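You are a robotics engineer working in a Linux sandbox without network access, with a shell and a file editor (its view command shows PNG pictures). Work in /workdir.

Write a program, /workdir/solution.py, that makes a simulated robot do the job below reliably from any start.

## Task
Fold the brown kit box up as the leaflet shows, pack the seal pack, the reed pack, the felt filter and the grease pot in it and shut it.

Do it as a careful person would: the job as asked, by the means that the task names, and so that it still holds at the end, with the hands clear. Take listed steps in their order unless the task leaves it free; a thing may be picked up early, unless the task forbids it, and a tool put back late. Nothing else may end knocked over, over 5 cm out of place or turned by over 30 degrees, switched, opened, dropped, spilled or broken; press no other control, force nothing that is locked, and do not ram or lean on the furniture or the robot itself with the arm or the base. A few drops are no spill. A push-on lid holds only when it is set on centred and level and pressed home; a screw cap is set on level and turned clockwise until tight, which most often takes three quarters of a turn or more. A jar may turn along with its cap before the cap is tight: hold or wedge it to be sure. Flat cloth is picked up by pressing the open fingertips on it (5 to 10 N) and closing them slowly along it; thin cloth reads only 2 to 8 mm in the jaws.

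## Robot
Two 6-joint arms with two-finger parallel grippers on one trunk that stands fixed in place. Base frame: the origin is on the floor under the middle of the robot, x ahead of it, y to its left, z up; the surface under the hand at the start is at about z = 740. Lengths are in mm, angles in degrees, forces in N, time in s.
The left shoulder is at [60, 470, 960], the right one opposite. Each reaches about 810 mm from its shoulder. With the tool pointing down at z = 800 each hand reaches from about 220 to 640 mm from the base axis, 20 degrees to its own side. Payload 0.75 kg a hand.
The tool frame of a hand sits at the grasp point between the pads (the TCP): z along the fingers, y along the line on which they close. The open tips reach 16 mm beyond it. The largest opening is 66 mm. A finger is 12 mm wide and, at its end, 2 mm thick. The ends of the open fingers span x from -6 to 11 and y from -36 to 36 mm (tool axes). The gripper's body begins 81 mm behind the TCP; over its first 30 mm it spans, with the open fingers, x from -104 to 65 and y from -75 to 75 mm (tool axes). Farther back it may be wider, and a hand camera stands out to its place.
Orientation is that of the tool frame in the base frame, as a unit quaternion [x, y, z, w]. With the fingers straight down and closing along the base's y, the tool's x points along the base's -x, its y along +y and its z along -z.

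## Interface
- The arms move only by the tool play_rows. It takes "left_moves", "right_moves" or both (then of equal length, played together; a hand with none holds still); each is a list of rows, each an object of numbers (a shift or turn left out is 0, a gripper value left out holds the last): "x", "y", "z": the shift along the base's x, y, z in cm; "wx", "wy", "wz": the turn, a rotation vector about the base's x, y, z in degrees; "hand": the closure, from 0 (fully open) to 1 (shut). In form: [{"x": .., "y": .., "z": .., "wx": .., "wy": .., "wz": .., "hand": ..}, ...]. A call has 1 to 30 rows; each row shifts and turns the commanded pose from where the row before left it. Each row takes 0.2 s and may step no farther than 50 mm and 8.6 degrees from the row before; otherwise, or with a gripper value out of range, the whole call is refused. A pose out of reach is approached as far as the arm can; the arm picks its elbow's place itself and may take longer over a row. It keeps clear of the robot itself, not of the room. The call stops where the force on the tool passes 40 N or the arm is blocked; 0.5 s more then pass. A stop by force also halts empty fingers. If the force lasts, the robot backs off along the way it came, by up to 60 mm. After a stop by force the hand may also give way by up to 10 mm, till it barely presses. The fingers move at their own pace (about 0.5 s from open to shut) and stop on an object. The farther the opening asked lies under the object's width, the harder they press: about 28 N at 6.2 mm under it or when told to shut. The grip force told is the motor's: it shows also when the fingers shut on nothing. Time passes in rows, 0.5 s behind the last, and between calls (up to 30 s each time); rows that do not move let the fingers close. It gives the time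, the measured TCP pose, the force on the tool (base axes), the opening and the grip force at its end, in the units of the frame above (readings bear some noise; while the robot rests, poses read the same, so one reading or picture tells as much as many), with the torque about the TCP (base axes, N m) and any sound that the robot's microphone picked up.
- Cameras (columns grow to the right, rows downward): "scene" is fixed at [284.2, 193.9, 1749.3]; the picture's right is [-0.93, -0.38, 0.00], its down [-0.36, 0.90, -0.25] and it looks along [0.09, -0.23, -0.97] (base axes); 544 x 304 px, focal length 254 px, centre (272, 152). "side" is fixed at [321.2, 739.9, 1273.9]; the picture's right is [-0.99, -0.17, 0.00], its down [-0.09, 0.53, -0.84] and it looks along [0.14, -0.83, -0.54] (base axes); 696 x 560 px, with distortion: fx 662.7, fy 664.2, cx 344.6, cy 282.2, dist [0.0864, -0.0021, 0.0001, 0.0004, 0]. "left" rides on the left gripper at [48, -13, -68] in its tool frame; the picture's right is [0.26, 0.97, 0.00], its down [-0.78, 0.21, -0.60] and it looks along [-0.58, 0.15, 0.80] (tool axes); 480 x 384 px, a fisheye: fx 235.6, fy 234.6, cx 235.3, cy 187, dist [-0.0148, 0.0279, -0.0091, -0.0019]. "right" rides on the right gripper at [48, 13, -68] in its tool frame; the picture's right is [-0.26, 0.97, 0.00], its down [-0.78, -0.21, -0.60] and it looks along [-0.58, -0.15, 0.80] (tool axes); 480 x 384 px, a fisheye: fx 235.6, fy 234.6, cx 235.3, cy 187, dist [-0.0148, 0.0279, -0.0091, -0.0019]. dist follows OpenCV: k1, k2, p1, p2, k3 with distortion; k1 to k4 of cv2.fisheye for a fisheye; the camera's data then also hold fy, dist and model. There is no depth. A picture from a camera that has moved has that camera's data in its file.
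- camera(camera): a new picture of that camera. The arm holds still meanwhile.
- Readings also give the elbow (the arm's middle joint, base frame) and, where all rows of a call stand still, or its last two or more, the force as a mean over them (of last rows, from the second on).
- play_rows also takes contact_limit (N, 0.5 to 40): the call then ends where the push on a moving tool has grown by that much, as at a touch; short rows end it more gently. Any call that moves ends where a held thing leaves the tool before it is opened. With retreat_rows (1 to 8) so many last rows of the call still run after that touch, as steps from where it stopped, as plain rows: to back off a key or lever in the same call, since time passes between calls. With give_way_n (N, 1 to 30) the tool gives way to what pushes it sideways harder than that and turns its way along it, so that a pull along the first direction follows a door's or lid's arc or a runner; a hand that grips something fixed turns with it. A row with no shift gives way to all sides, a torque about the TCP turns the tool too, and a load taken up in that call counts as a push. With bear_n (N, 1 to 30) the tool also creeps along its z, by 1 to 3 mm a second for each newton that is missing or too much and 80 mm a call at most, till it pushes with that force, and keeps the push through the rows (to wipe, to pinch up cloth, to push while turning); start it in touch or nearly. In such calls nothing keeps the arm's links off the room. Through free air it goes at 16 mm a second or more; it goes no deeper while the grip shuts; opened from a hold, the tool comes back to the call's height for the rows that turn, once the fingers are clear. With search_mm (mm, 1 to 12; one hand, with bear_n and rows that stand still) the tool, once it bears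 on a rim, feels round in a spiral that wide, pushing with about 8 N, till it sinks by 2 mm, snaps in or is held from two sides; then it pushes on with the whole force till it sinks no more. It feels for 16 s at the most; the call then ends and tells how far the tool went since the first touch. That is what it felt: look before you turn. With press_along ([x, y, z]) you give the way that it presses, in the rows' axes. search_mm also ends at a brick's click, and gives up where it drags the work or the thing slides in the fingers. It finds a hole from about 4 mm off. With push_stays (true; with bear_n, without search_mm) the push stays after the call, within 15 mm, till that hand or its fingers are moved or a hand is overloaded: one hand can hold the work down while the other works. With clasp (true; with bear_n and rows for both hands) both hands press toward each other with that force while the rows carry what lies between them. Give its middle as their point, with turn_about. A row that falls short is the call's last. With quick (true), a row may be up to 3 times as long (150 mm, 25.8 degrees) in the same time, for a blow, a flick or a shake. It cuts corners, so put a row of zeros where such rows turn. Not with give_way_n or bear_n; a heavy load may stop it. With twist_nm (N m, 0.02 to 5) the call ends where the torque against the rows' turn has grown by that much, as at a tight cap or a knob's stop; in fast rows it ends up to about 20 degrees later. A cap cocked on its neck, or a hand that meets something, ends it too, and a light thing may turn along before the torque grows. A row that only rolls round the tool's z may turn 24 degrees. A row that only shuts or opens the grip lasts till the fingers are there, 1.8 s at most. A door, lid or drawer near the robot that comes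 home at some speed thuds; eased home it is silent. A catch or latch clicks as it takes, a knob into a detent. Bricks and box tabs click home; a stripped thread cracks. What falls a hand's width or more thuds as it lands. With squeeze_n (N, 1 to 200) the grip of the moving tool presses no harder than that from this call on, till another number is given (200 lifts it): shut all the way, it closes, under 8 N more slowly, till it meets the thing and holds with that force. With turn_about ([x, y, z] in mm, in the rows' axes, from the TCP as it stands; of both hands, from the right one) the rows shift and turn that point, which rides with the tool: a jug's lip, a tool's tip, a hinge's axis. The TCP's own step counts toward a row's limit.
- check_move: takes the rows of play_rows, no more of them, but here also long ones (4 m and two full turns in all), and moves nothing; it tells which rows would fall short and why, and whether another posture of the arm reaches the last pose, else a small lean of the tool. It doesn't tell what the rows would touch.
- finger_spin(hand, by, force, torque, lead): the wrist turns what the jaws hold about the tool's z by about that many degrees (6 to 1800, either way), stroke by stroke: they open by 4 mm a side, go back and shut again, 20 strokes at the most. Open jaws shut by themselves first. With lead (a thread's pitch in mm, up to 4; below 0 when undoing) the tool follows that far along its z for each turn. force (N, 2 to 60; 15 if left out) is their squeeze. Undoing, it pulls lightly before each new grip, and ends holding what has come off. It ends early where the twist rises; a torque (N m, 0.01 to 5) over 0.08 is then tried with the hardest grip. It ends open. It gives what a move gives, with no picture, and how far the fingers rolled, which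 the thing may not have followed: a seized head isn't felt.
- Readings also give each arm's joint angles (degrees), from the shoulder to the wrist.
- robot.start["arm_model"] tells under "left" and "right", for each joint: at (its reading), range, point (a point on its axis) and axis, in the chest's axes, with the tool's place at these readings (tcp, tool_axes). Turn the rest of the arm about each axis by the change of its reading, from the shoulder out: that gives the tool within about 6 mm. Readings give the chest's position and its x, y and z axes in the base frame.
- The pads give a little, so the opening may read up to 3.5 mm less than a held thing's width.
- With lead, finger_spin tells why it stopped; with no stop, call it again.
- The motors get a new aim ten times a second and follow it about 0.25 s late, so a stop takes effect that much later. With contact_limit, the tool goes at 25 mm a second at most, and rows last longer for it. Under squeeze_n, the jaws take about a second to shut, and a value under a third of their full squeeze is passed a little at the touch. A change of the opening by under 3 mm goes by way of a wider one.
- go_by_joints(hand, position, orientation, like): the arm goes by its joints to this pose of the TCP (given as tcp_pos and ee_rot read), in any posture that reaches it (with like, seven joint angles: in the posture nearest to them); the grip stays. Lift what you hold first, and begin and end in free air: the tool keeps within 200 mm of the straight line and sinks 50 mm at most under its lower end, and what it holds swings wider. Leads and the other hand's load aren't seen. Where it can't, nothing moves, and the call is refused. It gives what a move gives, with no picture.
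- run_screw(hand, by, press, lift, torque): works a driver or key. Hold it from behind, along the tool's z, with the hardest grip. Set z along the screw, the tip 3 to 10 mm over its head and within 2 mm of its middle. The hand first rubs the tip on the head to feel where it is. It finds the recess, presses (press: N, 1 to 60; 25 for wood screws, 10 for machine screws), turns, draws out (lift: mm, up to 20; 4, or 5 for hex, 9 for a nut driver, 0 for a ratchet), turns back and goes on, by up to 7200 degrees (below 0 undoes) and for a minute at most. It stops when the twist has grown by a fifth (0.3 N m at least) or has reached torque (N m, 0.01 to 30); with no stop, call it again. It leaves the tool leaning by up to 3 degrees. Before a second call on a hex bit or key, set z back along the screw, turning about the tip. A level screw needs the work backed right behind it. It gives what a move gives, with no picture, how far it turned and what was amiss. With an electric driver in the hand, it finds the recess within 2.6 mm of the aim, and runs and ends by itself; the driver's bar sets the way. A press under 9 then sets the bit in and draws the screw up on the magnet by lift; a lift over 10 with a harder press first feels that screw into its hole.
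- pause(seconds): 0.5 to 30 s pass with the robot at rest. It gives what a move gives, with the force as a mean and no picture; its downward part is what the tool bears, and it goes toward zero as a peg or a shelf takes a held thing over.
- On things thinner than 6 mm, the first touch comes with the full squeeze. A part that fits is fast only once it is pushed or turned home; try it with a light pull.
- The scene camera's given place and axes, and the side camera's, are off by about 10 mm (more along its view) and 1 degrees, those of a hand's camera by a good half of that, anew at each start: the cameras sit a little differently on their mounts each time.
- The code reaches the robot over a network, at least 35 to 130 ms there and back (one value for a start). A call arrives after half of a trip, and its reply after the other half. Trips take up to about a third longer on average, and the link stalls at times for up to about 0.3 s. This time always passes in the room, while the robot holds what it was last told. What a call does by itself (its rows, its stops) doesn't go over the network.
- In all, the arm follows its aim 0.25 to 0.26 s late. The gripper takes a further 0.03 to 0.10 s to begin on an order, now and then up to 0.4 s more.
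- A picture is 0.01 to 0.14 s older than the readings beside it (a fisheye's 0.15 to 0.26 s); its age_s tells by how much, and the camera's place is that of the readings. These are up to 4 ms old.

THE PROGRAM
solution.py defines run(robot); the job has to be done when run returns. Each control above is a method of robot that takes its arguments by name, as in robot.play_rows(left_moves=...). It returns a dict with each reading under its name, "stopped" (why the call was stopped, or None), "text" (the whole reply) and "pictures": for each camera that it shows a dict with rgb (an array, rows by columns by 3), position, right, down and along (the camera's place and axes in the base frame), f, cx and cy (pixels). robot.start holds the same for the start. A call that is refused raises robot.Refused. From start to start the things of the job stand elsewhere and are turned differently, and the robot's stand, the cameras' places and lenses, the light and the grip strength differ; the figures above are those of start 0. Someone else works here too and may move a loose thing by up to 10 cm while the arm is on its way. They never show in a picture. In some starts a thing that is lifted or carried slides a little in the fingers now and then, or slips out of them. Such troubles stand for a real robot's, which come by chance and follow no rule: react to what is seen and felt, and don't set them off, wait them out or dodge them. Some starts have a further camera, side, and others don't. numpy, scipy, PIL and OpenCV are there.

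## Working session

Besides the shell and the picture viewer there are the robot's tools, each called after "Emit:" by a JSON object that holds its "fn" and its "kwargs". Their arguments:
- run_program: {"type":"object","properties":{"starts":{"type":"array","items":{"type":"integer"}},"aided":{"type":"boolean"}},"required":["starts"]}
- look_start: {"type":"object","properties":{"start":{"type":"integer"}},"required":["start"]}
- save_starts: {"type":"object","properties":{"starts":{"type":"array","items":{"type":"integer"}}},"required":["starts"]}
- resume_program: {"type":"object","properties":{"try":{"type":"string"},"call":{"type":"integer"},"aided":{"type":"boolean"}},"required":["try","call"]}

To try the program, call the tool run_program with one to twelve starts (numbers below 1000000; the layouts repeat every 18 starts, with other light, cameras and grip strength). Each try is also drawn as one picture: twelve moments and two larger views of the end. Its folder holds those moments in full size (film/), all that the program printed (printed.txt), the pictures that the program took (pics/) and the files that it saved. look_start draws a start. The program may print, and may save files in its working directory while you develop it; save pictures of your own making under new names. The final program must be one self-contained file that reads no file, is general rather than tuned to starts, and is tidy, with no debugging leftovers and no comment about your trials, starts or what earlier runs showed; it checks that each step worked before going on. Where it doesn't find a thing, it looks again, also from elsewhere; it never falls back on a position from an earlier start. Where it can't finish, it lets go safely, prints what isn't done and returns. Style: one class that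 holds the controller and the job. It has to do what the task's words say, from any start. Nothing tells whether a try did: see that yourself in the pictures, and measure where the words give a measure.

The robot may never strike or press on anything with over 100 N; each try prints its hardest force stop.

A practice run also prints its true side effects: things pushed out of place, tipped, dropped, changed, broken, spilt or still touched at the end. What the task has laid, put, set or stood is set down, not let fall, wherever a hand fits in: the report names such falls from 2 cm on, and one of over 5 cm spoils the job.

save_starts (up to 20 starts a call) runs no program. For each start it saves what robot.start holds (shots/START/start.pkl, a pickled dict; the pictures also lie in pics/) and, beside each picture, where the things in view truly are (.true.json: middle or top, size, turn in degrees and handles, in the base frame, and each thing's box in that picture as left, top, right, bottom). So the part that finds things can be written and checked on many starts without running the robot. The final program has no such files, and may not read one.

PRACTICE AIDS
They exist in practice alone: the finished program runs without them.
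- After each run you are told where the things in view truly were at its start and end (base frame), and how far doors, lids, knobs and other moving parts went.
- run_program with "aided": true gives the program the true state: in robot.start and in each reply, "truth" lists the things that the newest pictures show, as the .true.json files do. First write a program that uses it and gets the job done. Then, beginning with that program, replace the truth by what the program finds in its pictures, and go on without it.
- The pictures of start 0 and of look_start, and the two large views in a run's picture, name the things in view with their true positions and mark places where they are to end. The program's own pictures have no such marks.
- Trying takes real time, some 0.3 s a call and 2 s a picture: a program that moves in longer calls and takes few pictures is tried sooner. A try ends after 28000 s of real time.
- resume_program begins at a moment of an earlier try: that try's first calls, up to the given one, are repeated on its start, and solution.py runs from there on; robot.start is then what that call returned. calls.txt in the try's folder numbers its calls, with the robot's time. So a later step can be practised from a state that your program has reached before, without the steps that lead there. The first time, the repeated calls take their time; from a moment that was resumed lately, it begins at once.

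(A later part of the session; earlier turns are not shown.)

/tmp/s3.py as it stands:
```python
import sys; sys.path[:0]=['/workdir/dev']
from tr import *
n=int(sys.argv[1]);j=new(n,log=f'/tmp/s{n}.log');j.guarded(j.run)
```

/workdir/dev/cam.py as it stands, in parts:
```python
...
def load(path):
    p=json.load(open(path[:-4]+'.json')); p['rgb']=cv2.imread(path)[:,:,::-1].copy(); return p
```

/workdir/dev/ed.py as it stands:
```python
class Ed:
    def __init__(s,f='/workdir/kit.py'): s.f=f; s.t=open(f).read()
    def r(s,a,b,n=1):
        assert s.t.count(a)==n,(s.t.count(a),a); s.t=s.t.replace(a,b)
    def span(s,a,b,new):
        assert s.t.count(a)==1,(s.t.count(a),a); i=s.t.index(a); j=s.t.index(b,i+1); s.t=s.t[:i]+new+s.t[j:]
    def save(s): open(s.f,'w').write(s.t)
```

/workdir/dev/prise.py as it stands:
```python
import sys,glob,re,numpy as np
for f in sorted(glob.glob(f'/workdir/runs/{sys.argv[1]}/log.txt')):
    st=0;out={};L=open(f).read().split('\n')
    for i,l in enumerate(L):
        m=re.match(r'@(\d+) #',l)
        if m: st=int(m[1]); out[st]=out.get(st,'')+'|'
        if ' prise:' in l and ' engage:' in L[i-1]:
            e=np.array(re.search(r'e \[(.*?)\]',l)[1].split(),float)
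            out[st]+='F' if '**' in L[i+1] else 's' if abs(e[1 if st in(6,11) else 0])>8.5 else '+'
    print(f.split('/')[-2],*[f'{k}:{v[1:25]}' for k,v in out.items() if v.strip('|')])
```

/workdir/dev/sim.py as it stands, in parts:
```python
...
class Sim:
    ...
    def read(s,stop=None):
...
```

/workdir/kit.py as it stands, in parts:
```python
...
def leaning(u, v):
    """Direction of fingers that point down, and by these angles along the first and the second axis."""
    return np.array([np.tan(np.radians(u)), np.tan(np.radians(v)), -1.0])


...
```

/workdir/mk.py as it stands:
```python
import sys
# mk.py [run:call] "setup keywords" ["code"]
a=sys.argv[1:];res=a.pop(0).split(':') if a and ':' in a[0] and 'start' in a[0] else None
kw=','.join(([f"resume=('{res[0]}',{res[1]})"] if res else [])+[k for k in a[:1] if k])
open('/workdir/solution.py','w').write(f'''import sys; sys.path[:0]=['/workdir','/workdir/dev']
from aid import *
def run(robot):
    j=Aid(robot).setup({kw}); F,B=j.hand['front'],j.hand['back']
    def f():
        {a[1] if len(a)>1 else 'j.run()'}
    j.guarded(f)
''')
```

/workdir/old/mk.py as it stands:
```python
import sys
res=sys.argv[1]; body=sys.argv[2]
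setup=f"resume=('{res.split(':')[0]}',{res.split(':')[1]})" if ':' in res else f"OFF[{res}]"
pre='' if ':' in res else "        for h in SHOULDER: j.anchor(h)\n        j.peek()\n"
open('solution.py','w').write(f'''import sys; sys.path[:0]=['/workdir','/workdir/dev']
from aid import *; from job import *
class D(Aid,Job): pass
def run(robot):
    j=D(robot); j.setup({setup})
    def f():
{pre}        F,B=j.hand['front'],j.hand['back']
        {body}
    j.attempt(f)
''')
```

```bash
cd /workdir; python3 - <<'E'
import sys; sys.path.insert(0,'dev')
from ed import Ed
e=Ed()
e.r("-5 - 15 * s, 182, leaning(14, 31), V,","-20 * s, 174, leaning(12, 32), V,")
e.r("name, 222, [leaning(-7 * s, -18 - 7 * s), leaning(-7 * s, -20 - 5 * s)]","name, 227, [leaning(-7 * s, -18 - 7 * s), leaning(-7 * s, -22 - 3 * s)]")
e.save()
E
(timeout 550 python3 /tmp/s3.py 15 & timeout 550 python3 /tmp/s3.py 4; wait); for n in 15 4; do grep -E 'PRINT|!!|CRASH|@ end|wing.: ' /tmp/s$n.log | cut -c1-170 | head -12; done
```

```text
@  box [426.6  57.6  -0.3] {'far wing': 98}
@  box [425.1  55.8  -0.8] {'near wing': 98}
  !! HIT hold:812 {'left bigcam/right back ear': 6}
  !! HIT travel:629 {'left bigcam/right back ear': 5}
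  !! HIT travel:631 {'left bigcam/right back ear': 5}
  !! HIT engage:867 {'left bigcam/right back ear': 5}
  !! HIT engage:870 {'left bigcam/right back ear': 5}
  !! HIT prise:879 {'left bigcam/right back ear': 4}
  !! HIT prise:881 {'left bigcam/right back ear': 2}
  !! HIT engage:867 {'left bigcam/right back ear': 0}
  !! HIT engage:870 {'left bigcam/right back ear': 0}
  !! HIT fold_up:893 {'left bigcam/right back ear': 0}
@  box [432.4 -64.2   0.8] {'far wing': 97}
@  box [431.1 -62.8   1.4] {'near wing': 98}
@ PRINT The box is folded, packed and shut.
@ end 467 1105.6799999897319 144
```

```bash
cd /workdir; grep -E '^@[0-9]|PRINT|!!|CRASH|@ end' /tmp/s15.log | cut -c1-100 | uniq -w 8 | tail -22; sed -i "s/('far',\[.*\]),('near',\[.*\])):/('far',[(-20,174,12,32),(-20,178,13,31)]),('near',[(20,174,12,32),(20,178,13,31),(15,178,13,31),(20,178,12,30)])):/" /tmp/g2.py;  python3 /tmp/g2.py | sed 's/np.float64//g; s/\.0)/)/g'
```

```text
@1 #4 8s make room on the bench
@2 #40 57s fold up one side
@3 #63 130s fold up the other side
@4 #96 221s turn in the far front ear
@5 #113 272s turn in the near front ear
@6 #129 323s roll the front wall in
@7 #169 419s turn in the far back ear
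@8 #188 474s turn in the near back ear
@9 #207 527s fold the far wing
@10 #233 600s fold the near wing
@11 #259 675s fold the flap
  !! HIT hold:812 {'left bigcam/right back ear': 6}
@12 #285 731s raise the back wall
@13 #310 812s pack the seal pack
@14 #344 870s pack the reed pack
@15 #362 894s pack the felt filter
@16 #383 928s pack the grease pot
@17 #401 954s check the packing
@18 #413 984s shut the lid
@99 #455 1093s take the hands away
@ PRINT The box is folded, packed and shut.
@ end 456 1097.319999989522 145
far [(59), (56), (49), (59), (56), (48)]
far -20 174 12 32 [ 56.  60.  56.  16.  32. 132.] box 10.0 [[(49), (27), (28), (25)], [(49), (32), (32), (25)]]
far -20 178 13 31 [ 57.  61.  54.  12.  33. 135.] box 9.0 [[(50), (22), (25), (27)], [(50), (27), (28), (27)]]
near [(21), (28), (29), (20), (25), (26)]
near 20 174 12 32 [ 53.  65.  48.  17.  33. 128.] box 10.0 [[(24), (18), (9), (2)], [(29), (30), (21), (14)]]
near 20 178 13 31 [ 54.  64.  49.  15.  30. 130.] box 12.0 [[(21), (16), (7), (-1)], [(26), (27), (19), (11)]]
near 15 178 13 31 [ 54.  65.  48.  14.  34. 132.] box 14.0 [[(19), (12), (4), (-3)], [(23), (24), (16), (9)]]
near 20 178 12 30 [ 54.  65.  49.  15.  31. 131.] box 12.0 [[(21), (15), (7), (-1)], [(26), (27), (18), (11)]]
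```

```bash
cd /workdir; python3 mk.py ""; mkdir -p tmp/ctx9; cp kit.py tmp/ctx9/kit1.py
```

```text
(no output)
```

Emit:
{"fn": "run_program", "kwargs": {"starts": [22,24,25,31,32,33,34,36], "aided": true}}

```text
start 22: the program ran to its end; ended at 1387 s after 599 calls; force stops 1, the hardest at 40 N; side effects: none; picture: runs/073_start22/film.png
truly, at the start (base frame, mm): brown kit box middle [447.0, -84.0, 741.0], turned -6.0 degrees; seal pack middle [585.0, 364.0, 750.0], turned 155.0 degrees; brown kit box inside top [447.0, -82.0, 743.0], turned -6.0 degrees; reed pack middle [652.0, 276.0, 749.0], turned 4.0 degrees; felt filter middle [620.0, -360.0, 750.0], turned 171.0 degrees; grease pot middle [415.0, -458.0, 750.0], turned 122.0 degrees; brown kit box inner wall middle [428.0, -250.0, 741.0], turned to -0.0 degrees (shut 90.0, open 0.0); brown kit box wall top middle [431.0, -221.0, 741.0], turned to -0.0 degrees (shut 90.0, open 0.0); brown kit box front wall middle [435.0, -191.0, 741.0], turned to -0.0 degrees (shut 90.0, open 0.0); brown kit box left back ear middle [341.0, 36.0, 741.0], turned to 0.0 degrees (shut 90.0, open 0.0); brown kit box left lid wing middle [364.0, 141.0, 741.0], turned to 0.0 degrees (shut 90.0, open 0.0); brown kit box left front ear middle [318.0, -178.0, 741.0], turned to -0.0 degrees (shut 90.0, open 0.0); brown kit box back wall middle [459.0, 24.0, 741.0], turned to -0.0 degrees (shut 90.0, open 0.0); brown kit box right front ear middle [552.0, -204.0, 741.0], turned to -0.0 degrees (shut 90.0, open 0.0); brown kit box lid middle [470.0, 126.0, 741.0], turned to 0.0 degrees (shut 90.0, open 0.0); brown kit box left side middle [329.0, -71.0, 741.0], turned to 0.0 degrees (shut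 90.0, open 0.0)
truly, at the end (base frame, mm): brown kit box middle [434.0, -68.0, 741.0], turned 0.0 degrees; seal pack middle [407.0, -95.0, 753.0], turned -90.0 degrees; brown kit box inside top [434.0, -66.0, 743.0], turned 0.0 degrees; reed pack middle [475.0, -95.0, 752.0], turned 90.0 degrees; felt filter middle [475.0, -26.0, 753.0], turned -95.0 degrees; grease pot middle [413.0, -28.0, 753.0], turned -146.0 degrees; brown kit box wall top middle [434.0, -147.0, 794.0], turned to 93.9 degrees (shut 90.0, open 0.0); brown kit box left front ear middle [372.0, -146.0, 767.0], turned to 89.6 degrees (shut 90.0, open 0.0); brown kit box front wall middle [434.0, -150.0, 768.0], turned to 89.5 degrees (shut 90.0, open 0.0); brown kit box inner wall middle [434.0, -143.0, 768.0], turned to 85.4 degrees (shut 90.0, open 0.0); brown kit box lid flap middle [434.0, -138.0, 770.0], turned to 86.5 degrees (shut 90.0, open 0.0); brown kit box right front ear middle [496.0, -147.0, 768.0], turned to 89.6 degrees (shut 90.0, open 0.0)
truly, parts that move: brown kit box inner wall turns from 90 (shut) to 0 (open) degrees: -0 at the start, -0 to 109.9 on the way, 85.4 at the end; brown kit box wall top turns from 90 (shut) to 0 (open) degrees: -0 at the start, -0 to 97.7 on the way, 93.9 at the end; brown kit box front wall turns from 90 (shut) to 0 (open) degrees: -0 at the start, -0 to 90.5 on the way, 89.5 at the end; brown kit box left back ear turns from 90 (shut) to 0 (open) degrees: 0 at the start, -59 to 146.1 on the way, 89.5 at the end; brown kit box left lid wing turns from 90 (shut) to 0 (open) degrees: 0 at the start, 0 to 165.4 on the way, 89.4 at the end; brown kit box left front ear turns from 90 (shut) to 0 (open) degrees: -0 at the start, -59 to 141.6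 on the way, 89.6 at the end; brown kit box back wall turns from 90 (shut) to 0 (open) degrees: -0 at the start, -0.4 to 90.5 on the way, 87.7 at the end; brown kit box right front ear turns from 90 (shut) to 0 (open) degrees: -0 at the start, -63.8 to 144.2 on the way, 89.6 at the end

start 24: the program ran to its end; ended at 1377 s after 564 calls; force stops 0; side effects: none; picture: runs/073_start24/film.png
truly, at the start (base frame, mm): brown kit box middle [435.0, 17.0, 741.0], turned -9.0 degrees; seal pack middle [593.0, 388.0, 750.0], turned 161.0 degrees; brown kit box inside top [436.0, 19.0, 743.0], turned -9.0 degrees; reed pack middle [331.0, 405.0, 749.0], turned 2.0 degrees; felt filter middle [650.0, -237.0, 750.0], turned 83.0 degrees; grease pot middle [589.0, -352.0, 750.0], turned -14.0 degrees; brown kit box left back ear middle [335.0, 141.0, 741.0], turned to 0.0 degrees (shut 90.0, open 0.0); brown kit box left lid wing middle [361.0, 245.0, 741.0], turned to 0.0 degrees (shut 90.0, open 0.0); brown kit box back wall middle [452.0, 124.0, 741.0], turned to -0.0 degrees (shut 90.0, open 0.0); brown kit box lid middle [467.0, 226.0, 741.0], turned to 0.0 degrees (shut 90.0, open 0.0); brown kit box left front ear middle [303.0, -72.0, 741.0], turned to -0.0 degrees (shut 90.0, open 0.0); brown kit box left side middle [319.0, 35.0, 741.0], turned to 0.0 degrees (shut 90.0, open 0.0); brown kit box inner wall middle [410.0, -149.0, 741.0], turned to -0.0 degrees (shut 90.0, open 0.0); brown kit box wall top middle [415.0, -120.0, 741.0], turned to -0.0 degrees (shut 90.0, open 0.0); brown kit box front wall middle [419.0, -90.0, 741.0], turned to -0.0 degrees (shut 90.0, open 0.0); brown kit box lid flap middle [482.0, 323.0, 741.0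], turned to 0.0 degrees (shut 90.0, open 0.0)
truly, at the end (base frame, mm): brown kit box middle [426.0, -66.0, 741.0], turned -1.0 degrees; seal pack middle [397.0, -92.0, 753.0], turned -91.0 degrees; brown kit box inside top [426.0, -64.0, 743.0], turned -1.0 degrees; reed pack middle [464.0, -93.0, 752.0], turned 89.0 degrees; felt filter middle [467.0, -26.0, 753.0], turned -168.0 degrees; grease pot middle [408.0, -26.0, 753.0], turned 72.0 degrees; brown kit box wall top middle [425.0, -145.0, 794.0], turned to 93.9 degrees (shut 90.0, open 0.0); brown kit box left front ear middle [363.0, -143.0, 767.0], turned to 89.6 degrees (shut 90.0, open 0.0); brown kit box front wall middle [425.0, -148.0, 768.0], turned to 89.5 degrees (shut 90.0, open 0.0); brown kit box inner wall middle [425.0, -141.0, 768.0], turned to 85.3 degrees (shut 90.0, open 0.0); brown kit box lid flap middle [425.0, -136.0, 771.0], turned to 86.8 degrees (shut 90.0, open 0.0); brown kit box right front ear middle [487.0, -146.0, 768.0], turned to 89.6 degrees (shut 90.0, open 0.0)
truly, parts that move: brown kit box left back ear turns from 90 (shut) to 0 (open) degrees: 0 at the start, -47.2 to 148.7 on the way, 89.5 at the end; brown kit box left lid wing turns from 90 (shut) to 0 (open) degrees: 0 at the start, 0 to 165.2 on the way, 89.8 at the end; brown kit box back wall turns from 90 (shut) to 0 (open) degrees: -0 at the start, -0.8 to 90.5 on the way, 87.7 at the end; brown kit box lid turns from 90 (shut) to 0 (open) degrees: 0 at the start, -0.8 to 93 on the way, 93 at the end; brown kit box left front ear turns from 90 (shut) to 0 (open) degrees: -0 at the start, -47.3 to 143.6 on the way, 89.6 at the end; brown kit box left side turns from 90 (shut) to 0 (open) degrees: 0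 at the start, 0 to 151.5 on the way, 91.2 at the end; brown kit box inner wall turns from 90 (shut) to 0 (open) degrees: -0 at the start, -0 to 110.7 on the way, 85.3 at the end; brown kit box wall top turns from 90 (shut) to 0 (open) degrees: -0 at the start, -0 to 97.8 on the way, 93.9 at the end

start 25: the program ran to its end; ended at 1394 s after 595 calls; force stops 0; side effects: none; picture: runs/073_start25/film.png
truly, at the start (base frame, mm): brown kit box middle [435.0, -75.0, 741.0], turned 10.0 degrees; seal pack middle [565.0, 282.0, 750.0], turned 82.0 degrees; brown kit box inside top [434.0, -73.0, 743.0], turned 10.0 degrees; reed pack middle [446.0, 356.0, 749.0], turned -64.0 degrees; felt filter middle [305.0, -371.0, 750.0], turned -73.0 degrees; grease pot middle [277.0, -254.0, 750.0], turned -39.0 degrees; brown kit box left lid wing middle [290.0, 117.0, 741.0], turned to 0.0 degrees (shut 90.0, open 0.0); brown kit box lid middle [396.0, 133.0, 741.0], turned to 0.0 degrees (shut 90.0, open 0.0); brown kit box back wall middle [415.0, 32.0, 741.0], turned to -0.0 degrees (shut 90.0, open 0.0); brown kit box left back ear middle [299.0, 9.0, 741.0], turned to 0.0 degrees (shut 90.0, open 0.0); brown kit box lid flap middle [379.0, 230.0, 741.0], turned to 0.0 degrees (shut 90.0, open 0.0); brown kit box left side middle [319.0, -96.0, 741.0], turned to 0.0 degrees (shut 90.0, open 0.0); brown kit box left front ear middle [338.0, -202.0, 741.0], turned to -0.0 degrees (shut 90.0, open 0.0); brown kit box right lid wing middle [502.0, 156.0, 741.0], turned to 0.0 degrees (shut 90.0, open 0.0); brown kit box right back ear middle [531.0, 52.0, 741.0], turned to 0.0 degrees (shut 90.0, open 0.0); brown kit box front wall middle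 [454.0, -181.0, 741.0], turned to -0.0 degrees (shut 90.0, open 0.0)
truly, at the end (base frame, mm): brown kit box middle [429.0, -71.0, 741.0], turned -1.0 degrees; seal pack middle [403.0, -93.0, 753.0], turned 88.0 degrees; brown kit box inside top [429.0, -69.0, 743.0], turned -1.0 degrees; reed pack middle [472.0, -95.0, 752.0], turned 89.0 degrees; felt filter middle [471.0, -31.0, 753.0], turned 16.0 degrees; grease pot middle [409.0, -33.0, 753.0], turned 51.0 degrees; brown kit box wall top middle [428.0, -149.0, 794.0], turned to 93.7 degrees (shut 90.0, open 0.0); brown kit box left front ear middle [366.0, -148.0, 767.0], turned to 89.6 degrees (shut 90.0, open 0.0); brown kit box front wall middle [428.0, -153.0, 768.0], turned to 89.5 degrees (shut 90.0, open 0.0); brown kit box inner wall middle [428.0, -146.0, 768.0], turned to 85.5 degrees (shut 90.0, open 0.0); brown kit box lid flap middle [428.0, -141.0, 773.0], turned to 87.6 degrees (shut 90.0, open 0.0); brown kit box right front ear middle [490.0, -150.0, 768.0], turned to 89.6 degrees (shut 90.0, open 0.0)
truly, parts that move: brown kit box left lid wing turns from 90 (shut) to 0 (open) degrees: 0 at the start, 0 to 169.9 on the way, 89.8 at the end; brown kit box lid turns from 90 (shut) to 0 (open) degrees: 0 at the start, -1 to 92.3 on the way, 92.1 at the end; brown kit box back wall turns from 90 (shut) to 0 (open) degrees: -0 at the start, -0.1 to 90.5 on the way, 87.7 at the end; brown kit box left back ear turns from 90 (shut) to 0 (open) degrees: 0 at the start, -39.1 to 146.6 on the way, 89.5 at the end; brown kit box lid flap turns from 90 (shut) to 0 (open) degrees: 0 at the start, 0 to 128.3 on the way, 87.6 at the end; brown kit box left side turns from 90 (shut) to 0 (open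) degrees: 0 at the start, 0 to 149.4 on the way, 91.1 at the end; brown kit box left front ear turns from 90 (shut) to 0 (open) degrees: -0 at the start, -39.1 to 142.7 on the way, 89.6 at the end; brown kit box right lid wing turns from 90 (shut) to 0 (open) degrees: 0 at the start, 0 to 172 on the way, 103.2 at the end

start 31: the program ran to its end; ended at 1037 s after 469 calls; force stops 0; side effects: none; picture: runs/073_start31/film.png
truly, at the start (base frame, mm): brown kit box middle [422.0, -21.0, 741.0], turned 10.0 degrees; seal pack middle [563.0, 314.0, 750.0], turned 174.0 degrees; brown kit box inside top [422.0, -19.0, 743.0], turned 10.0 degrees; reed pack middle [351.0, 366.0, 749.0], turned 168.0 degrees; felt filter middle [306.0, -240.0, 750.0], turned -142.0 degrees; grease pot middle [504.0, -272.0, 750.0], turned -160.0 degrees; brown kit box inner wall middle [451.0, -186.0, 741.0], turned to -0.0 degrees (shut 90.0, open 0.0); brown kit box wall top middle [446.0, -157.0, 741.0], turned to -0.0 degrees (shut 90.0, open 0.0); brown kit box front wall middle [441.0, -127.0, 741.0], turned to -0.0 degrees (shut 90.0, open 0.0); brown kit box left lid wing middle [279.0, 172.0, 741.0], turned to 0.0 degrees (shut 90.0, open 0.0); brown kit box lid middle [385.0, 187.0, 741.0], turned to 0.0 degrees (shut 90.0, open 0.0); brown kit box left front ear middle [325.0, -147.0, 741.0], turned to -0.0 degrees (shut 90.0, open 0.0); brown kit box left back ear middle [287.0, 65.0, 741.0], turned to 0.0 degrees (shut 90.0, open 0.0); brown kit box back wall middle [403.0, 86.0, 741.0], turned to -0.0 degrees (shut 90.0, open 0.0); brown kit box lid flap middle [368.0, 284.0, 741.0], turned to 0.0 degrees (shut 90.0, open 0.0); brown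 kit box right front ear middle [557.0, -106.0, 741.0], turned to -0.0 degrees (shut 90.0, open 0.0)
truly, at the end (base frame, mm): brown kit box middle [446.0, -53.0, 741.0], turned -1.0 degrees; seal pack middle [588.0, 334.0, 750.0], turned 174.0 degrees; brown kit box inside top [446.0, -51.0, 743.0], turned -1.0 degrees; reed pack middle [349.0, 399.0, 749.0], turned 168.0 degrees; felt filter middle [325.0, -341.0, 750.0], turned -142.0 degrees; grease pot middle [521.0, -327.0, 750.0], turned -159.0 degrees; brown kit box lid flap middle [453.0, 257.0, 742.0], turned to 0.0 degrees (shut 90.0, open 0.0); brown kit box wall top middle [443.0, -167.0, 787.0], turned to 34.5 degrees (shut 90.0, open 0.0); brown kit box left lid wing middle [343.0, 164.0, 742.0], turned to 0.2 degrees (shut 90.0, open 0.0); brown kit box inner wall middle [444.0, -143.0, 800.0], turned to 72.0 degrees (shut 90.0, open 0.0); brown kit box lid middle [450.0, 159.0, 742.0], turned to -0.2 degrees (shut 90.0, open 0.0); brown kit box front wall middle [444.0, -151.0, 763.0], turned to 52.1 degrees (shut 90.0, open 0.0); brown kit box left front ear middle [381.0, -132.0, 769.0], turned to 86.0 degrees (shut 90.0, open 0.0); brown kit box right front ear middle [507.0, -134.0, 769.0], turned to 86.0 degrees (shut 90.0, open 0.0); brown kit box right lid wing middle [558.0, 160.0, 742.0], turned to 0.0 degrees (shut 90.0, open 0.0)
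truly, parts that move: brown kit box inner wall turns from 90 (shut) to 0 (open) degrees: -0 at the start, -0 to 124 on the way, 72 at the end; brown kit box wall top turns from 90 (shut) to 0 (open) degrees: -0 at the start, -0 to 60.7 on the way, 34.5 at the end; brown kit box front wall turns from 90 (shut) to 0 (open) degrees: -0 at the start, -0.1 to 90.5 on the way, 52.1 at the end; brown kit box left lid wing turns from 90 (shut) to 0 (open) degrees: 0 at the start, 0 to 0.3 on the way, 0.2 at the end; brown kit box lid turns from 90 (shut) to 0 (open) degrees: 0 at the start, -0.3 to 0.3 on the way, -0.2 at the end; brown kit box left front ear turns from 90 (shut) to 0 (open) degrees: -0 at the start, -55.9 to 141.6 on the way, 86 at the end; brown kit box left back ear turns from 90 (shut) to 0 (open) degrees: 0 at the start, -55.9 to 0.4 on the way, -29.5 at the end; brown kit box back wall turns from 90 (shut) to 0 (open) degrees: -0 at the start, -0.5 to 1.8 on the way, 0.2 at the end

start 32: the program ran to its end; ended at 1376 s after 576 calls; force stops 0; side effects: none; picture: runs/073_start32/film.png
truly, at the start (base frame, mm): brown kit box middle [461.0, -44.0, 741.0], turned 0.0 degrees; seal pack middle [652.0, 192.0, 750.0], turned 137.0 degrees; brown kit box inside top [461.0, -42.0, 743.0], turned 0.0 degrees; reed pack middle [372.0, 323.0, 749.0], turned -170.0 degrees; felt filter middle [490.0, -421.0, 750.0], turned -141.0 degrees; grease pot middle [292.0, -277.0, 750.0], turned -31.0 degrees; brown kit box left back ear middle [343.0, 64.0, 741.0], turned to 0.0 degrees (shut 90.0, open 0.0); brown kit box left lid wing middle [353.0, 171.0, 741.0], turned to 0.0 degrees (shut 90.0, open 0.0); brown kit box left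 front ear middle [343.0, -151.0, 741.0], turned to -0.0 degrees (shut 90.0, open 0.0); brown kit box wall top middle [462.0, -182.0, 741.0], turned to -0.0 degrees (shut 90.0, open 0.0); brown kit box inner wall middle [462.0, -211.0, 741.0], turned to -0.0 degrees (shut 90.0, open 0.0); brown kit box front wall middle [461.0, -152.0, 741.0], turned to -0.0 degrees (shut 90.0, open 0.0); brown kit box back wall middle [461.0, 65.0, 741.0], turned to -0.0 degrees (shut 90.0, open 0.0); brown kit box lid middle [461.0, 168.0, 741.0], turned to 0.0 degrees (shut 90.0, open 0.0); brown kit box left side middle [343.0, -44.0, 741.0], turned to 0.0 degrees (shut 90.0, open 0.0); brown kit box lid flap middle [460.0, 266.0, 741.0], turned to 0.0 degrees (shut 90.0, open 0.0)
truly, at the end (base frame, mm): brown kit box middle [429.0, -64.0, 741.0], turned -1.0 degrees; seal pack middle [398.0, -88.0, 753.0], turned -91.0 degrees; brown kit box inside top [429.0, -62.0, 743.0], turned -1.0 degrees; reed pack middle [464.0, -89.0, 752.0], turned -91.0 degrees; felt filter middle [471.0, -22.0, 753.0], turned -52.0 degrees; grease pot middle [408.0, -21.0, 753.0], turned 60.0 degrees; brown kit box wall top middle [427.0, -142.0, 794.0], turned to 93.9 degrees (shut 90.0, open 0.0); brown kit box left front ear middle [366.0, -141.0, 768.0], turned to 89.6 degrees (shut 90.0, open 0.0); brown kit box front wall middle [427.0, -146.0, 768.0], turned to 89.5 degrees (shut 90.0, open 0.0); brown kit box inner wall middle [427.0, -139.0, 768.0], turned to 85.3 degrees (shut 90.0, open 0.0); brown kit box lid flap middle [427.0, -134.0, 769.0], turned to 86.3 degrees (shut 90.0, open 0.0); brown kit box right front ear middle [490.0, -144.0, 768.0], turned to 89.6 degrees (shut 90.0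, open 0.0)
truly, parts that move: brown kit box left back ear turns from 90 (shut) to 0 (open) degrees: 0 at the start, -45.1 to 147.7 on the way, 89.5 at the end; brown kit box left lid wing turns from 90 (shut) to 0 (open) degrees: 0 at the start, 0 to 169.6 on the way, 89.3 at the end; brown kit box left front ear turns from 90 (shut) to 0 (open) degrees: -0 at the start, -45.1 to 144.1 on the way, 89.6 at the end; brown kit box wall top turns from 90 (shut) to 0 (open) degrees: -0 at the start, -0 to 97.3 on the way, 93.9 at the end; brown kit box inner wall turns from 90 (shut) to 0 (open) degrees: -0 at the start, -0 to 109.4 on the way, 85.3 at the end; brown kit box front wall turns from 90 (shut) to 0 (open) degrees: -0 at the start, -0.3 to 90.5 on the way, 89.5 at the end; brown kit box back wall turns from 90 (shut) to 0 (open) degrees: -0 at the start, -0.1 to 90.5 on the way, 87.7 at the end; brown kit box lid turns from 90 (shut) to 0 (open) degrees: 0 at the start, -0.9 to 93.5 on the way, 93.5 at the end

start 33: the program ran to its end; ended at 1451 s after 628 calls; force stops 0; side effects: none; picture: runs/073_start33/film.png
truly, at the start (base frame, mm): brown kit box middle [470.0, 69.0, 741.0], turned -178.0 degrees; seal pack middle [543.0, 387.0, 750.0], turned -98.0 degrees; brown kit box inside top [470.0, 68.0, 743.0], turned -178.0 degrees; reed pack middle [656.0, 502.0, 749.0], turned -177.0 degrees; felt filter middle [705.0, -195.0, 750.0], turned 151.0 degrees; grease pot middle [441.0, -320.0, 750.0], turned -157.0 degrees; brown kit box right front ear middle [348.0, 173.0, 741.0], turned to -0.0 degrees (shut 90.0, open 0.0); brown kit box wall top middle [465.0, 208.0, 741.0], turned to -0.0 degrees (shut 90.0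, open 0.0); brown kit box front wall middle [466.0, 178.0, 741.0], turned to -0.0 degrees (shut 90.0, open 0.0); brown kit box inner wall middle [464.0, 237.0, 741.0], turned to -0.0 degrees (shut 90.0, open 0.0); brown kit box right side middle [351.0, 66.0, 741.0], turned to 0.0 degrees (shut 90.0, open 0.0); brown kit box right back ear middle [355.0, -42.0, 741.0], turned to 0.0 degrees (shut 90.0, open 0.0); brown kit box right lid wing middle [369.0, -148.0, 741.0], turned to 0.0 degrees (shut 90.0, open 0.0); brown kit box left front ear middle [584.0, 181.0, 741.0], turned to -0.0 degrees (shut 90.0, open 0.0); brown kit box left side middle [588.0, 73.0, 741.0], turned to 0.0 degrees (shut 90.0, open 0.0); brown kit box back wall middle [473.0, -39.0, 741.0], turned to -0.0 degrees (shut 90.0, open 0.0)
truly, at the end (base frame, mm): brown kit box middle [424.0, 59.0, 741.0], turned -179.0 degrees; seal pack middle [452.0, 83.0, 753.0], turned 90.0 degrees; brown kit box inside top [424.0, 57.0, 743.0], turned -179.0 degrees; reed pack middle [382.0, 83.0, 752.0], turned 91.0 degrees; felt filter middle [386.0, 17.0, 753.0], turned 63.0 degrees; grease pot middle [445.0, 18.0, 753.0], turned 117.0 degrees; brown kit box wall top middle [424.0, 137.0, 794.0], turned to 92.3 degrees (shut 90.0, open 0.0); brown kit box right front ear middle [362.0, 137.0, 768.0], turned to 89.6 degrees (shut 90.0, open 0.0); brown kit box front wall middle [424.0, 141.0, 768.0], turned to 89.5 degrees (shut 90.0, open 0.0); brown kit box inner wall middle [424.0, 133.0, 768.0], turned to 86.9 degrees (shut 90.0, open 0.0); brown kit box lid flap middle [424.0, 129.0, 770.0], turned to 86.5 degrees (shut 90.0, open 0.0); brown kit box left front ear middle [486.0, 138.0, 768.0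], turned to 89.6 degrees (shut 90.0, open 0.0)
truly, parts that move: brown kit box right front ear turns from 90 (shut) to 0 (open) degrees: -0 at the start, -65.9 to 145.6 on the way, 89.6 at the end; brown kit box wall top turns from 90 (shut) to 0 (open) degrees: -0 at the start, -0 to 97 on the way, 92.3 at the end; brown kit box front wall turns from 90 (shut) to 0 (open) degrees: -0 at the start, -1 to 90.5 on the way, 89.5 at the end; brown kit box inner wall turns from 90 (shut) to 0 (open) degrees: -0 at the start, -0 to 109.7 on the way, 86.9 at the end; brown kit box right side turns from 90 (shut) to 0 (open) degrees: 0 at the start, 0 to 157 on the way, 90.3 at the end; brown kit box right back ear turns from 90 (shut) to 0 (open) degrees: 0 at the start, -63.6 to 144.5 on the way, 89.5 at the end; brown kit box right lid wing turns from 90 (shut) to 0 (open) degrees: 0 at the start, 0 to 170.7 on the way, 89.5 at the end; brown kit box left front ear turns from 90 (shut) to 0 (open) degrees: -0 at the start, -63.3 to 144.8 on the way, 89.6 at the end

start 34: the program ran to its end; ended at 1007 s after 461 calls; force stops 1, the hardest at 40 N; side effects: none; picture: runs/073_start34/film.png
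truly, at the start (base frame, mm): brown kit box middle [490.0, -49.0, 741.0], turned 9.0 degrees; seal pack middle [655.0, 361.0, 750.0], turned -167.0 degrees; brown kit box inside top [490.0, -47.0, 743.0], turned 9.0 degrees; reed pack middle [536.0, 344.0, 749.0], turned -92.0 degrees; felt filter middle [443.0, -321.0, 750.0], turned 115.0 degrees; grease pot middle [339.0, -278.0, 750.0], turned 98.0 degrees; brown kit box left lid wing middle [349.0, 145.0, 741.0], turned to 0.0 degrees (shut 90.0, open 0.0); brown kit box left back ear middle [356.0, 38.0, 741.0], turned to 0.0 degrees (shut 90.0, open 0.0); brown kit box lid middle [455.0, 160.0, 741.0], turned to 0.0 degrees (shut 90.0, open 0.0); brown kit box left front ear middle [391.0, -174.0, 741.0], turned to -0.0 degrees (shut 90.0, open 0.0); brown kit box lid flap middle [439.0, 257.0, 741.0], turned to 0.0 degrees (shut 90.0, open 0.0); brown kit box left side middle [373.0, -68.0, 741.0], turned to 0.0 degrees (shut 90.0, open 0.0); brown kit box back wall middle [472.0, 58.0, 741.0], turned to -0.0 degrees (shut 90.0, open 0.0); brown kit box front wall middle [508.0, -156.0, 741.0], turned to -0.0 degrees (shut 90.0, open 0.0); brown kit box wall top middle [513.0, -185.0, 741.0], turned to -0.0 degrees (shut 90.0, open 0.0); brown kit box right lid wing middle [561.0, 180.0, 741.0], turned to 0.0 degrees (shut 90.0, open 0.0)
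truly, at the end (base frame, mm): brown kit box middle [430.0, -58.0, 741.0], turned -1.0 degrees; seal pack middle [655.0, 361.0, 750.0], turned -167.0 degrees; brown kit box inside top [430.0, -56.0, 743.0], turned -1.0 degrees; reed pack middle [551.0, 366.0, 749.0], turned -92.0 degrees; felt filter middle [337.0, -385.0, 750.0], turned 117.0 degrees; grease pot middle [502.0, -342.0, 750.0], turned 99.0 degrees; brown kit box lid flap middle [433.0, 252.0, 742.0], turned to 0.6 degrees (shut 90.0, open 0.0); brown kit box wall top middle [429.0, -172.0, 787.0], turned to 34.1 degrees (shut 90.0, open 0.0); brown kit box inner wall middle [429.0, -147.0, 797.0], turned to 79.6 degrees (shut 90.0, open 0.0); brown kit box left lid wing middle [325.0, 158.0, 742.0], turned to 0.0 degrees (shut 90.0, open 0.0); brown kit box front wall middle [429.0, -156.0, 763.0], turned to 52.1 degrees (shut 90.0, open 0.0); brown kit box left front ear middle [368.0, -136.0, 768.0], turned to 88.1 degrees (shut 90.0, open 0.0); brown kit box lid middle [432.0, 154.0, 742.0], turned to -0.3 degrees (shut 90.0, open 0.0); brown kit box right front ear middle [492.0, -138.0, 768.0], turned to 86.9 degrees (shut 90.0, open 0.0); brown kit box right lid wing middle [540.0, 156.0, 742.0], turned to 0.4 degrees (shut 90.0, open 0.0)
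truly, parts that move: brown kit box left lid wing turns from 90 (shut) to 0 (open) degrees: 0 at the start, 0 to 0.1 on the way, 0 at the end; brown kit box left back ear turns from 90 (shut) to 0 (open) degrees: 0 at the start, -60.1 to 0.1 on the way, -32.4 at the end; brown kit box lid turns from 90 (shut) to 0 (open) degrees: 0 at the start, -6.2 to 0.1 on the way, -0.3 at the end; brown kit box left front ear turns from 90 (shut) to 0 (open) degrees: -0 at the start, -60.1 to 143.6 on the way, 88.1 at the end; brown kit box lid flap turns from 90 (shut) to 0 (open) degrees: 0 at the start, 0 to 0.7 on the way, 0.6 at the end; brown kit box left side turns from 90 (shut) to 0 (open) degrees: 0 at the start, 0 to 155.2 on the way, 90.9 at the end; brown kit box back wall turns from 90 (shut) to 0 (open) degrees: -0 at the start, -3.3 to 7.2 on the way, 0.2 at the end; brown kit box front wall turns from 90 (shut) to 0 (open) degrees: -0 at the start, -0.1 to 90.6 on the way, 52.1 at the end

start 36: the program ran to its end; ended at 1006 s after 454 calls; force stops 0; side effects: none; picture: runs/073_start36/film.png
truly, at the start (base frame, mm): brown kit box middle [449.0, 33.0, 741.0], turned 168.0 degrees; seal pack middle [344.0, 286.0, 750.0], turned -65.0 degrees; brown kit box inside top [448.0, 31.0, 743.0], turned 168.0 degrees; reed pack middle [499.0, 286.0, 749.0], turned -170.0 degrees; felt filter middle [575.0, -433.0, 750.0], turned 25.0 degrees; grease pot middle [417.0, -387.0, 750.0], turned -102.0 degrees; brown kit box right lid wing middle [300.0, -156.0, 741.0], turned to 0.0 degrees (shut 90.0, open 0.0); brown kit box right back ear middle [311.0, -49.0, 741.0], turned to 0.0 degrees (shut 90.0, open 0.0); brown kit box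 lid middle [406.0, -174.0, 741.0], turned to 0.0 degrees (shut 90.0, open 0.0); brown kit box back wall middle [427.0, -74.0, 741.0], turned to -0.0 degrees (shut 90.0, open 0.0); brown kit box right side middle [333.0, 56.0, 741.0], turned to 0.0 degrees (shut 90.0, open 0.0); brown kit box right front ear middle [355.0, 162.0, 741.0], turned to -0.0 degrees (shut 90.0, open 0.0); brown kit box lid flap middle [386.0, -271.0, 741.0], turned to 0.0 degrees (shut 90.0, open 0.0); brown kit box front wall middle [470.0, 139.0, 741.0], turned to -0.0 degrees (shut 90.0, open 0.0); brown kit box wall top middle [476.0, 168.0, 741.0], turned to -0.0 degrees (shut 90.0, open 0.0); brown kit box left lid wing middle [511.0, -199.0, 741.0], turned to 0.0 degrees (shut 90.0, open 0.0)
truly, at the end (base frame, mm): brown kit box middle [425.0, 55.0, 741.0], turned 179.0 degrees; seal pack middle [341.0, 339.0, 750.0], turned -65.0 degrees; brown kit box inside top [425.0, 53.0, 743.0], turned 179.0 degrees; reed pack middle [523.0, 340.0, 749.0], turned -171.0 degrees; felt filter middle [575.0, -433.0, 750.0], turned 25.0 degrees; grease pot middle [389.0, -454.0, 750.0], turned -103.0 degrees; brown kit box lid flap middle [418.0, -255.0, 742.0], turned to 0.0 degrees (shut 90.0, open 0.0); brown kit box wall top middle [427.0, 169.0, 787.0], turned to 33.5 degrees (shut 90.0, open 0.0); brown kit box inner wall middle [427.0, 144.0, 798.0], turned to 77.9 degrees (shut 90.0, open 0.0); brown kit box right lid wing middle [313.0, -158.0, 742.0], turned to 0.2 degrees (shut 90.0, open 0.0); brown kit box front wall middle [427.0, 153.0, 763.0], turned to 52.2 degrees (shut 90.0, open 0.0); brown kit box right front ear middle [365.0, 135.0, 767.0], turned to 88.4 degrees (shut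 90.0, open 0.0); brown kit box lid middle [420.0, -157.0, 742.0], turned to -0.3 degrees (shut 90.0, open 0.0); brown kit box left front ear middle [488.0, 132.0, 767.0], turned to 88.4 degrees (shut 90.0, open 0.0); brown kit box left lid wing middle [528.0, -162.0, 742.0], turned to 0.1 degrees (shut 90.0, open 0.0)
truly, parts that move: brown kit box right lid wing turns from 90 (shut) to 0 (open) degrees: 0 at the start, 0 to 0.2 on the way, 0.2 at the end; brown kit box right back ear turns from 90 (shut) to 0 (open) degrees: 0 at the start, -57.4 to 0.1 on the way, -30.3 at the end; brown kit box lid turns from 90 (shut) to 0 (open) degrees: 0 at the start, -0.4 to 0.2 on the way, -0.3 at the end; brown kit box back wall turns from 90 (shut) to 0 (open) degrees: -0 at the start, -0.2 to 1.9 on the way, 0.3 at the end; brown kit box right side turns from 90 (shut) to 0 (open) degrees: 0 at the start, 0 to 154.4 on the way, 91.3 at the end; brown kit box right front ear turns from 90 (shut) to 0 (open) degrees: -0 at the start, -57.4 to 147 on the way, 88.4 at the end; brown kit box lid flap turns from 90 (shut) to 0 (open) degrees: 0 at the start, 0 to 0 on the way, 0 at the end; brown kit box front wall turns from 90 (shut) to 0 (open) degrees: -0 at the start, -0.1 to 90.6 on the way, 52.2 at the end
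```

```bash
cd /workdir; r=$(ls runs | tail -1 | cut -c1-3); for s in 22 24 25 31 32 33 34 36; do echo == $s; ./S $r $s 'PRINT|CRASH|@ end' 130 | uniq -c; done; python3 dev/prise.py "$r*"
```

```text
== 22
      1 @ PRINT Trying to fold the near wing: a move was stopped: FORCE left
      1 @ PRINT The box is folded, packed and shut.
      1 @ end 599 1386.7 36
== 24
      1 @ PRINT The box is folded, packed and shut.
      1 @ end 564 1377.1 38
== 25
      1 @ PRINT The box is folded, packed and shut.
      1 @ end 595 1394.3 37
== 31
      3 @ PRINT Trying to roll the front wall in: the front wall stands at 52 degrees
      1 @ PRINT Trying to roll the front wall in: the front wall stands at 53 degrees
      2 @ PRINT Trying to roll the front wall in: the front wall stands at 52 degrees
      1 @ PRINT Trying to roll the front wall in: the front wall stands at 53 degrees
      1 @ PRINT Not done: roll the front wall in, turn in the far back ear, turn in the near back ear, fold the far wing, fold the near wi
      1 @ end 469 1037.3 39
== 32
      1 @ PRINT The box is folded, packed and shut.
      1 @ end 576 1375.5 39
== 33
      1 @ PRINT Trying to make room on the bench: the felt filter does not keep its place
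      1 @ PRINT The box is folded, packed and shut.
      1 @ end 628 1451.1 45
== 34
      1 @ PRINT Trying to roll the front wall in: the front wall stands at 52 degrees
      1 @ PRINT Trying to roll the front wall in: the front wall stands at 53 degrees
      1 @ PRINT Trying to roll the front wall in: the front wall stands at 52 degrees
      1 @ PRINT Trying to roll the front wall in: a move was stopped: FORCE right
      1 @ PRINT Trying to roll the front wall in: the box has been moved
      2 @ PRINT Trying to roll the front wall in: the front wall stands at 52 degrees
      1 @ PRINT Not done: roll the front wall in, turn in the far back ear, turn in the near back ear, fold the far wing, fold the near wi
      1 @ end 461 1007.5 40
== 36
      1 @ PRINT Trying to roll the front wall in: the front wall stands at 50 degrees
      2 @ PRINT Trying to roll the front wall in: the front wall stands at 52 degrees
      3 @ PRINT Trying to roll the front wall in: the front wall stands at 51 degrees
      1 @ PRINT Trying to roll the front wall in: the front wall stands at 52 degrees
      1 @ PRINT Not done: roll the front wall in, turn in the far back ear, turn in the near back ear, fold the far wing, fold the near wi
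      1 @ end 454 1006.3 40
073_start22 2:+ 3:+ 6:+ 9:+ 10:|+ 11:s+
073_start24 2:+ 3:+ 6:sss 9:+ 10:+ 11:+
073_start25 2:+ 3:+ 6:sss 9:+ 10:+ 11:+
073_start31 2:+ 3:+ 6:+||||||
073_start32 2:+ 3:+ 6:+ss 9:+ 10:+ 11:+
073_start33 2:+ 3:+ 6:sss 9:+ 10:+ 11:+
073_start34 2:+ 3:+ 6:+||||||
073_start36 2:+ 3:+ 6:sss||||||
```

```bash
cd /workdir; cat > dev/fr.py <<'E'
import pickle,sys,glob,re
sys.path[:0]=['/workdir','/workdir/dev']
import kit
for d in sorted(glob.glob(f'/workdir/runs/{sys.argv[1]}')):
    S=pickle.load(open(d+'/snaps.pkl','rb'));L=open(d+'/log.txt').read().split('\n')
    I=[i for i,l in enumerate(L) if 'raise_front' in l and l[0]=='#']
    if not I: continue
    i=I[0];n=int(L[i].split()[0][1:]);T=S[n]['true']
    print(d[-2:],n,'click' if S[max(S)]['heard'].count('click')>1 else 'BAD',*[f"{k}={T.get(k,[-99])[0]:.0f}/{S[n]['angles'].get(k,0):.0f}" for k in('far side','near side','far front ear','near front ear','front wall','wall top','inner wall')],[l for l in L[:i] if '@  box' in l][-1].split('] ')[1])
    if len(sys.argv)>2:
      for l in L[i:i+14]:
        if 'rise' in l: break
        print('    ',re.sub(r'\s+',' ',l).replace('. ',' ').replace('.]',']')[:100])
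E
python3 dev/fr.py '073*' 1
```

```text
22 234 click far side=86/87 near side=90/91 far front ear=86/85 near front ear=84/85 front wall=6/3 wall top=7/0 inner wall=22/27 [-3.2 -1.1 -0.6
     #234 raise_front:990 F [ 2 -95 63] e [ 2.2 -2.3 0.9] f [-7 -5 6] g65.8
     #237 roll_front:1002 F [ -1 -72 20] e [-1.4 -0.2 0 ] f [-11 -12 9] g22.9
     #238 hook_tabs:1011 F [ 0 -79 17] e [ 0.2 -1.4 3.5] f [ 8 8 -5] g8.3
     #239 hook_tabs:1016 F [ -2 -79 3] e [-2.3 -1 -3.6] f [2 4 9] g9.4
      ** ['heard: click, click']
     #240 hook_tabs:1017 F [ -1 -87 3] e [-1.3 -9.4 -4.3] f [-4 -8 16] g34.3
24 225 click far side=87/89 near side=91/91 far front ear=86/85 near front ear=86/85 front wall=6/1 wall top=19/0 inner wall=22/27 [7.2 1.9 0.7
     #225 raise_front:990 F [ 3 -93 66] e [ 3 -0.4 3.5] f [-7 -5 5] g65.9
     #230 roll_front:1002 F [ 0 -71 22] e [0.2 0.9 2.6] f [-8 -8 8] g22.6
     #231 hook_tabs:1011 F [ 1 -79 21] e [ 1.3 -0.6 6.6] f [ 7 8 -4] g8.6
     #232 hook_tabs:1016 F [ 2 -78 20] e [ 2 -0.3 12.7] f [ 0 -1 28] g8.6
      ** ['heard: click, click']
     #233 hook_tabs:1017 F [ -2 -82 4] e [-2.3 -4.2 -2.9] f [-3 -3 8] g35.5
25 262 click far side=88/89 near side=89/91 far front ear=86/85 near front ear=85/85 front wall=8/2 wall top=15/0 inner wall=16/27 [2.  3.4 0.9
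     #262 raise_front:990 F [ 3 -95 66] e [ 2.7 -2.7 3.6] f [-7 -6 4] g65.9
     #266 roll_front:1002 F [ 1 -70 24] e [1.5 2.5 3.8] f [-7 -7 7] g26.5
     #267 hook_tabs:1011 F [ 1 -78 16] e [ 0.9 -0.2 2 ] f [10 8 -7] g8.4
     #268 hook_tabs:1016 F [ -1 -78 5] e [-1.3 -0.1 -2.3] f [1 0 6] g9.2
      ** ['heard: click, click']
     #269 hook_tabs:1017 F [ -2 -81 3] e [-2.2 -2.5 -4 ] f [ 1 -1 7] g35.4
31 281 BAD far side=86/87 near side=90/90 far front ear=85/85 near front ear=84/85 front wall=6/3 wall top=5/0 inner wall=22/26 [2.  3.3 0.7
     #281 raise_front:990 F [ 3 -94 60] e [ 3 -1.1 -2.5] f [-8 -5 6] g66.0
     #288 roll_front:1002 F [ -1 -72 21] e [-1 0.3 1.1] f [-10 -12 8] g21.1
     #290 hook_tabs:1011 F [ -1 -78 15] e [-0.9 0.2 1 ] f [11 12 -9] g8.2
     #291 hook_tabs:1016 F [ -1 -78 10] e [-1 0.3 2.5] f [-0 -2 10] g8.8
     #292 hook_tabs:1016 F [ -3 -78 6] e [-2.8 -0.4 -1.1] f [8 8 6] g9.2
     #293 hook_tabs:1017 F [ -5 -80 4] e [-5.2 -2.2 -2.8] f [-10 -7 2] g36.4
32 259 click far side=88/89 near side=90/90 far front ear=86/85 near front ear=86/85 front wall=6/6 wall top=18/0 inner wall=19/21 [ 4.6  1.2 -0.2
     #259 raise_front:990 F [ 1 -97 66] e [ 1.1 -0.7 2.7] f [-7 -5 5] g65.5
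     #264 roll_front:1002 F [ 1 -71 22] e [1.3 0.6 2.1] f [-5 -9 7] g22.7
     #265 hook_tabs:1011 F [ -1 -79 18] e [-0.9 -0.5 3.6] f [ 8 9 -7] g8.6
     #266 hook_tabs:1016 F [ -0 -79 13] e [-0.3 -1.1 5.8] f [-3 -2 19] g8.6
      ** ['heard: click, click']
     #267 hook_tabs:1017 F [ -3 -82 3] e [-3.4 -4 -3.6] f [-6 -4 7] g35.3
33 295 click far side=91/91 near side=91/91 far front ear=86/85 near front ear=87/85 front wall=12/5 wall top=4/0 inner wall=15/30 [7.1 8.4 0.4
     #295 raise_front:990 F [ 1 -89 62] e [0.9 1.3 0.4] f [-6 -6 6] g65.9
     #299 roll_front:1002 F [ -1 -69 21] e [-1.2 2.9 1.7] f [-9 -8 6] g24.6
     #300 hook_tabs:1011 F [ 0 -72 18] e [0 5.6 4 ] f [ 9 14 -8] g18.9
     #301 hook_tabs:1011 F [ 0 -77 16] e [0.1 1.1 1.9] f [ 6 8 -7] g8.6
     #302 hook_tabs:1016 F [ -0 -77 9] e [-0.5 0.6 1.5] f [-1 3 10] g8.9
      ** ['heard: click, click']
     #303 hook_tabs:1017 F [ -1 -82 3] e [-1.1 -3.5 -4 ] f [-3 -2 5] g35.9
34 271 BAD far side=87/88 near side=91/90 far front ear=85/85 near front ear=86/85 front wall=5/1 wall top=1/0 inner wall=21/28 [6.3 4.5 0.5
     #271 raise_front:990 F [ 1 -92 65] e [ 1 -0.3 3.2] f [-6 -6 6] g66.1
     #277 roll_front:1002 F [ -2 -70 21] e [-1.6 1.7 1.7] f [ -9 -10 5] g24.3
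     #279 hook_tabs:1011 F [ 0 -78 14] e [ 0.3 0.2 -0 ] f [11 12 -9] g8.0
     #280 hook_tabs:1016 F [ 1 -79 8] e [ 0.9 -0.7 1.1] f [ 7 7 12] g8.7
     #281 hook_tabs:1016 F [ -2 -79 4] e [-1.7 -1 -3.3] f [-1 -0 5] g9.1
     #282 hook_tabs:1017 F [ -1 -85 4] e [-0.8 -6.7 -2.8] f [-6 -8 7] g35.3
36 270 BAD far side=88/89 near side=91/91 far front ear=87/85 near front ear=88/85 front wall=5/3 wall top=1/0 inner wall=24/27 [ 1.9 -0.9  0.1
     #270 raise_front:990 F [ 0 -91 64] e [0.3 1.6 1.1] f [-7 -5 5] g65.9
     #275 roll_front:1002 F [ -3 -71 20] e [-2.7 1.2 -0.2] f [-5 -5 6] g25.7
     #277 hook_tabs:1011 F [ -3 -80 14] e [-3 -2.3 0.1] f [10 10 -8] g8.3
     #278 hook_tabs:1016 F [ -2 -81 10] e [-1.9 -2.9 3.1] f [-3 -1 13] g8.8
     #279 hook_tabs:1016 F [ -3 -81 5] e [-3 -2.6 -1.6] f [-2 1 7] g9.2
     #280 hook_tabs:1017 F [ -3 -85 5] e [-2.5 -6.6 -2 ] f [-9 -7 6] g35.5
```

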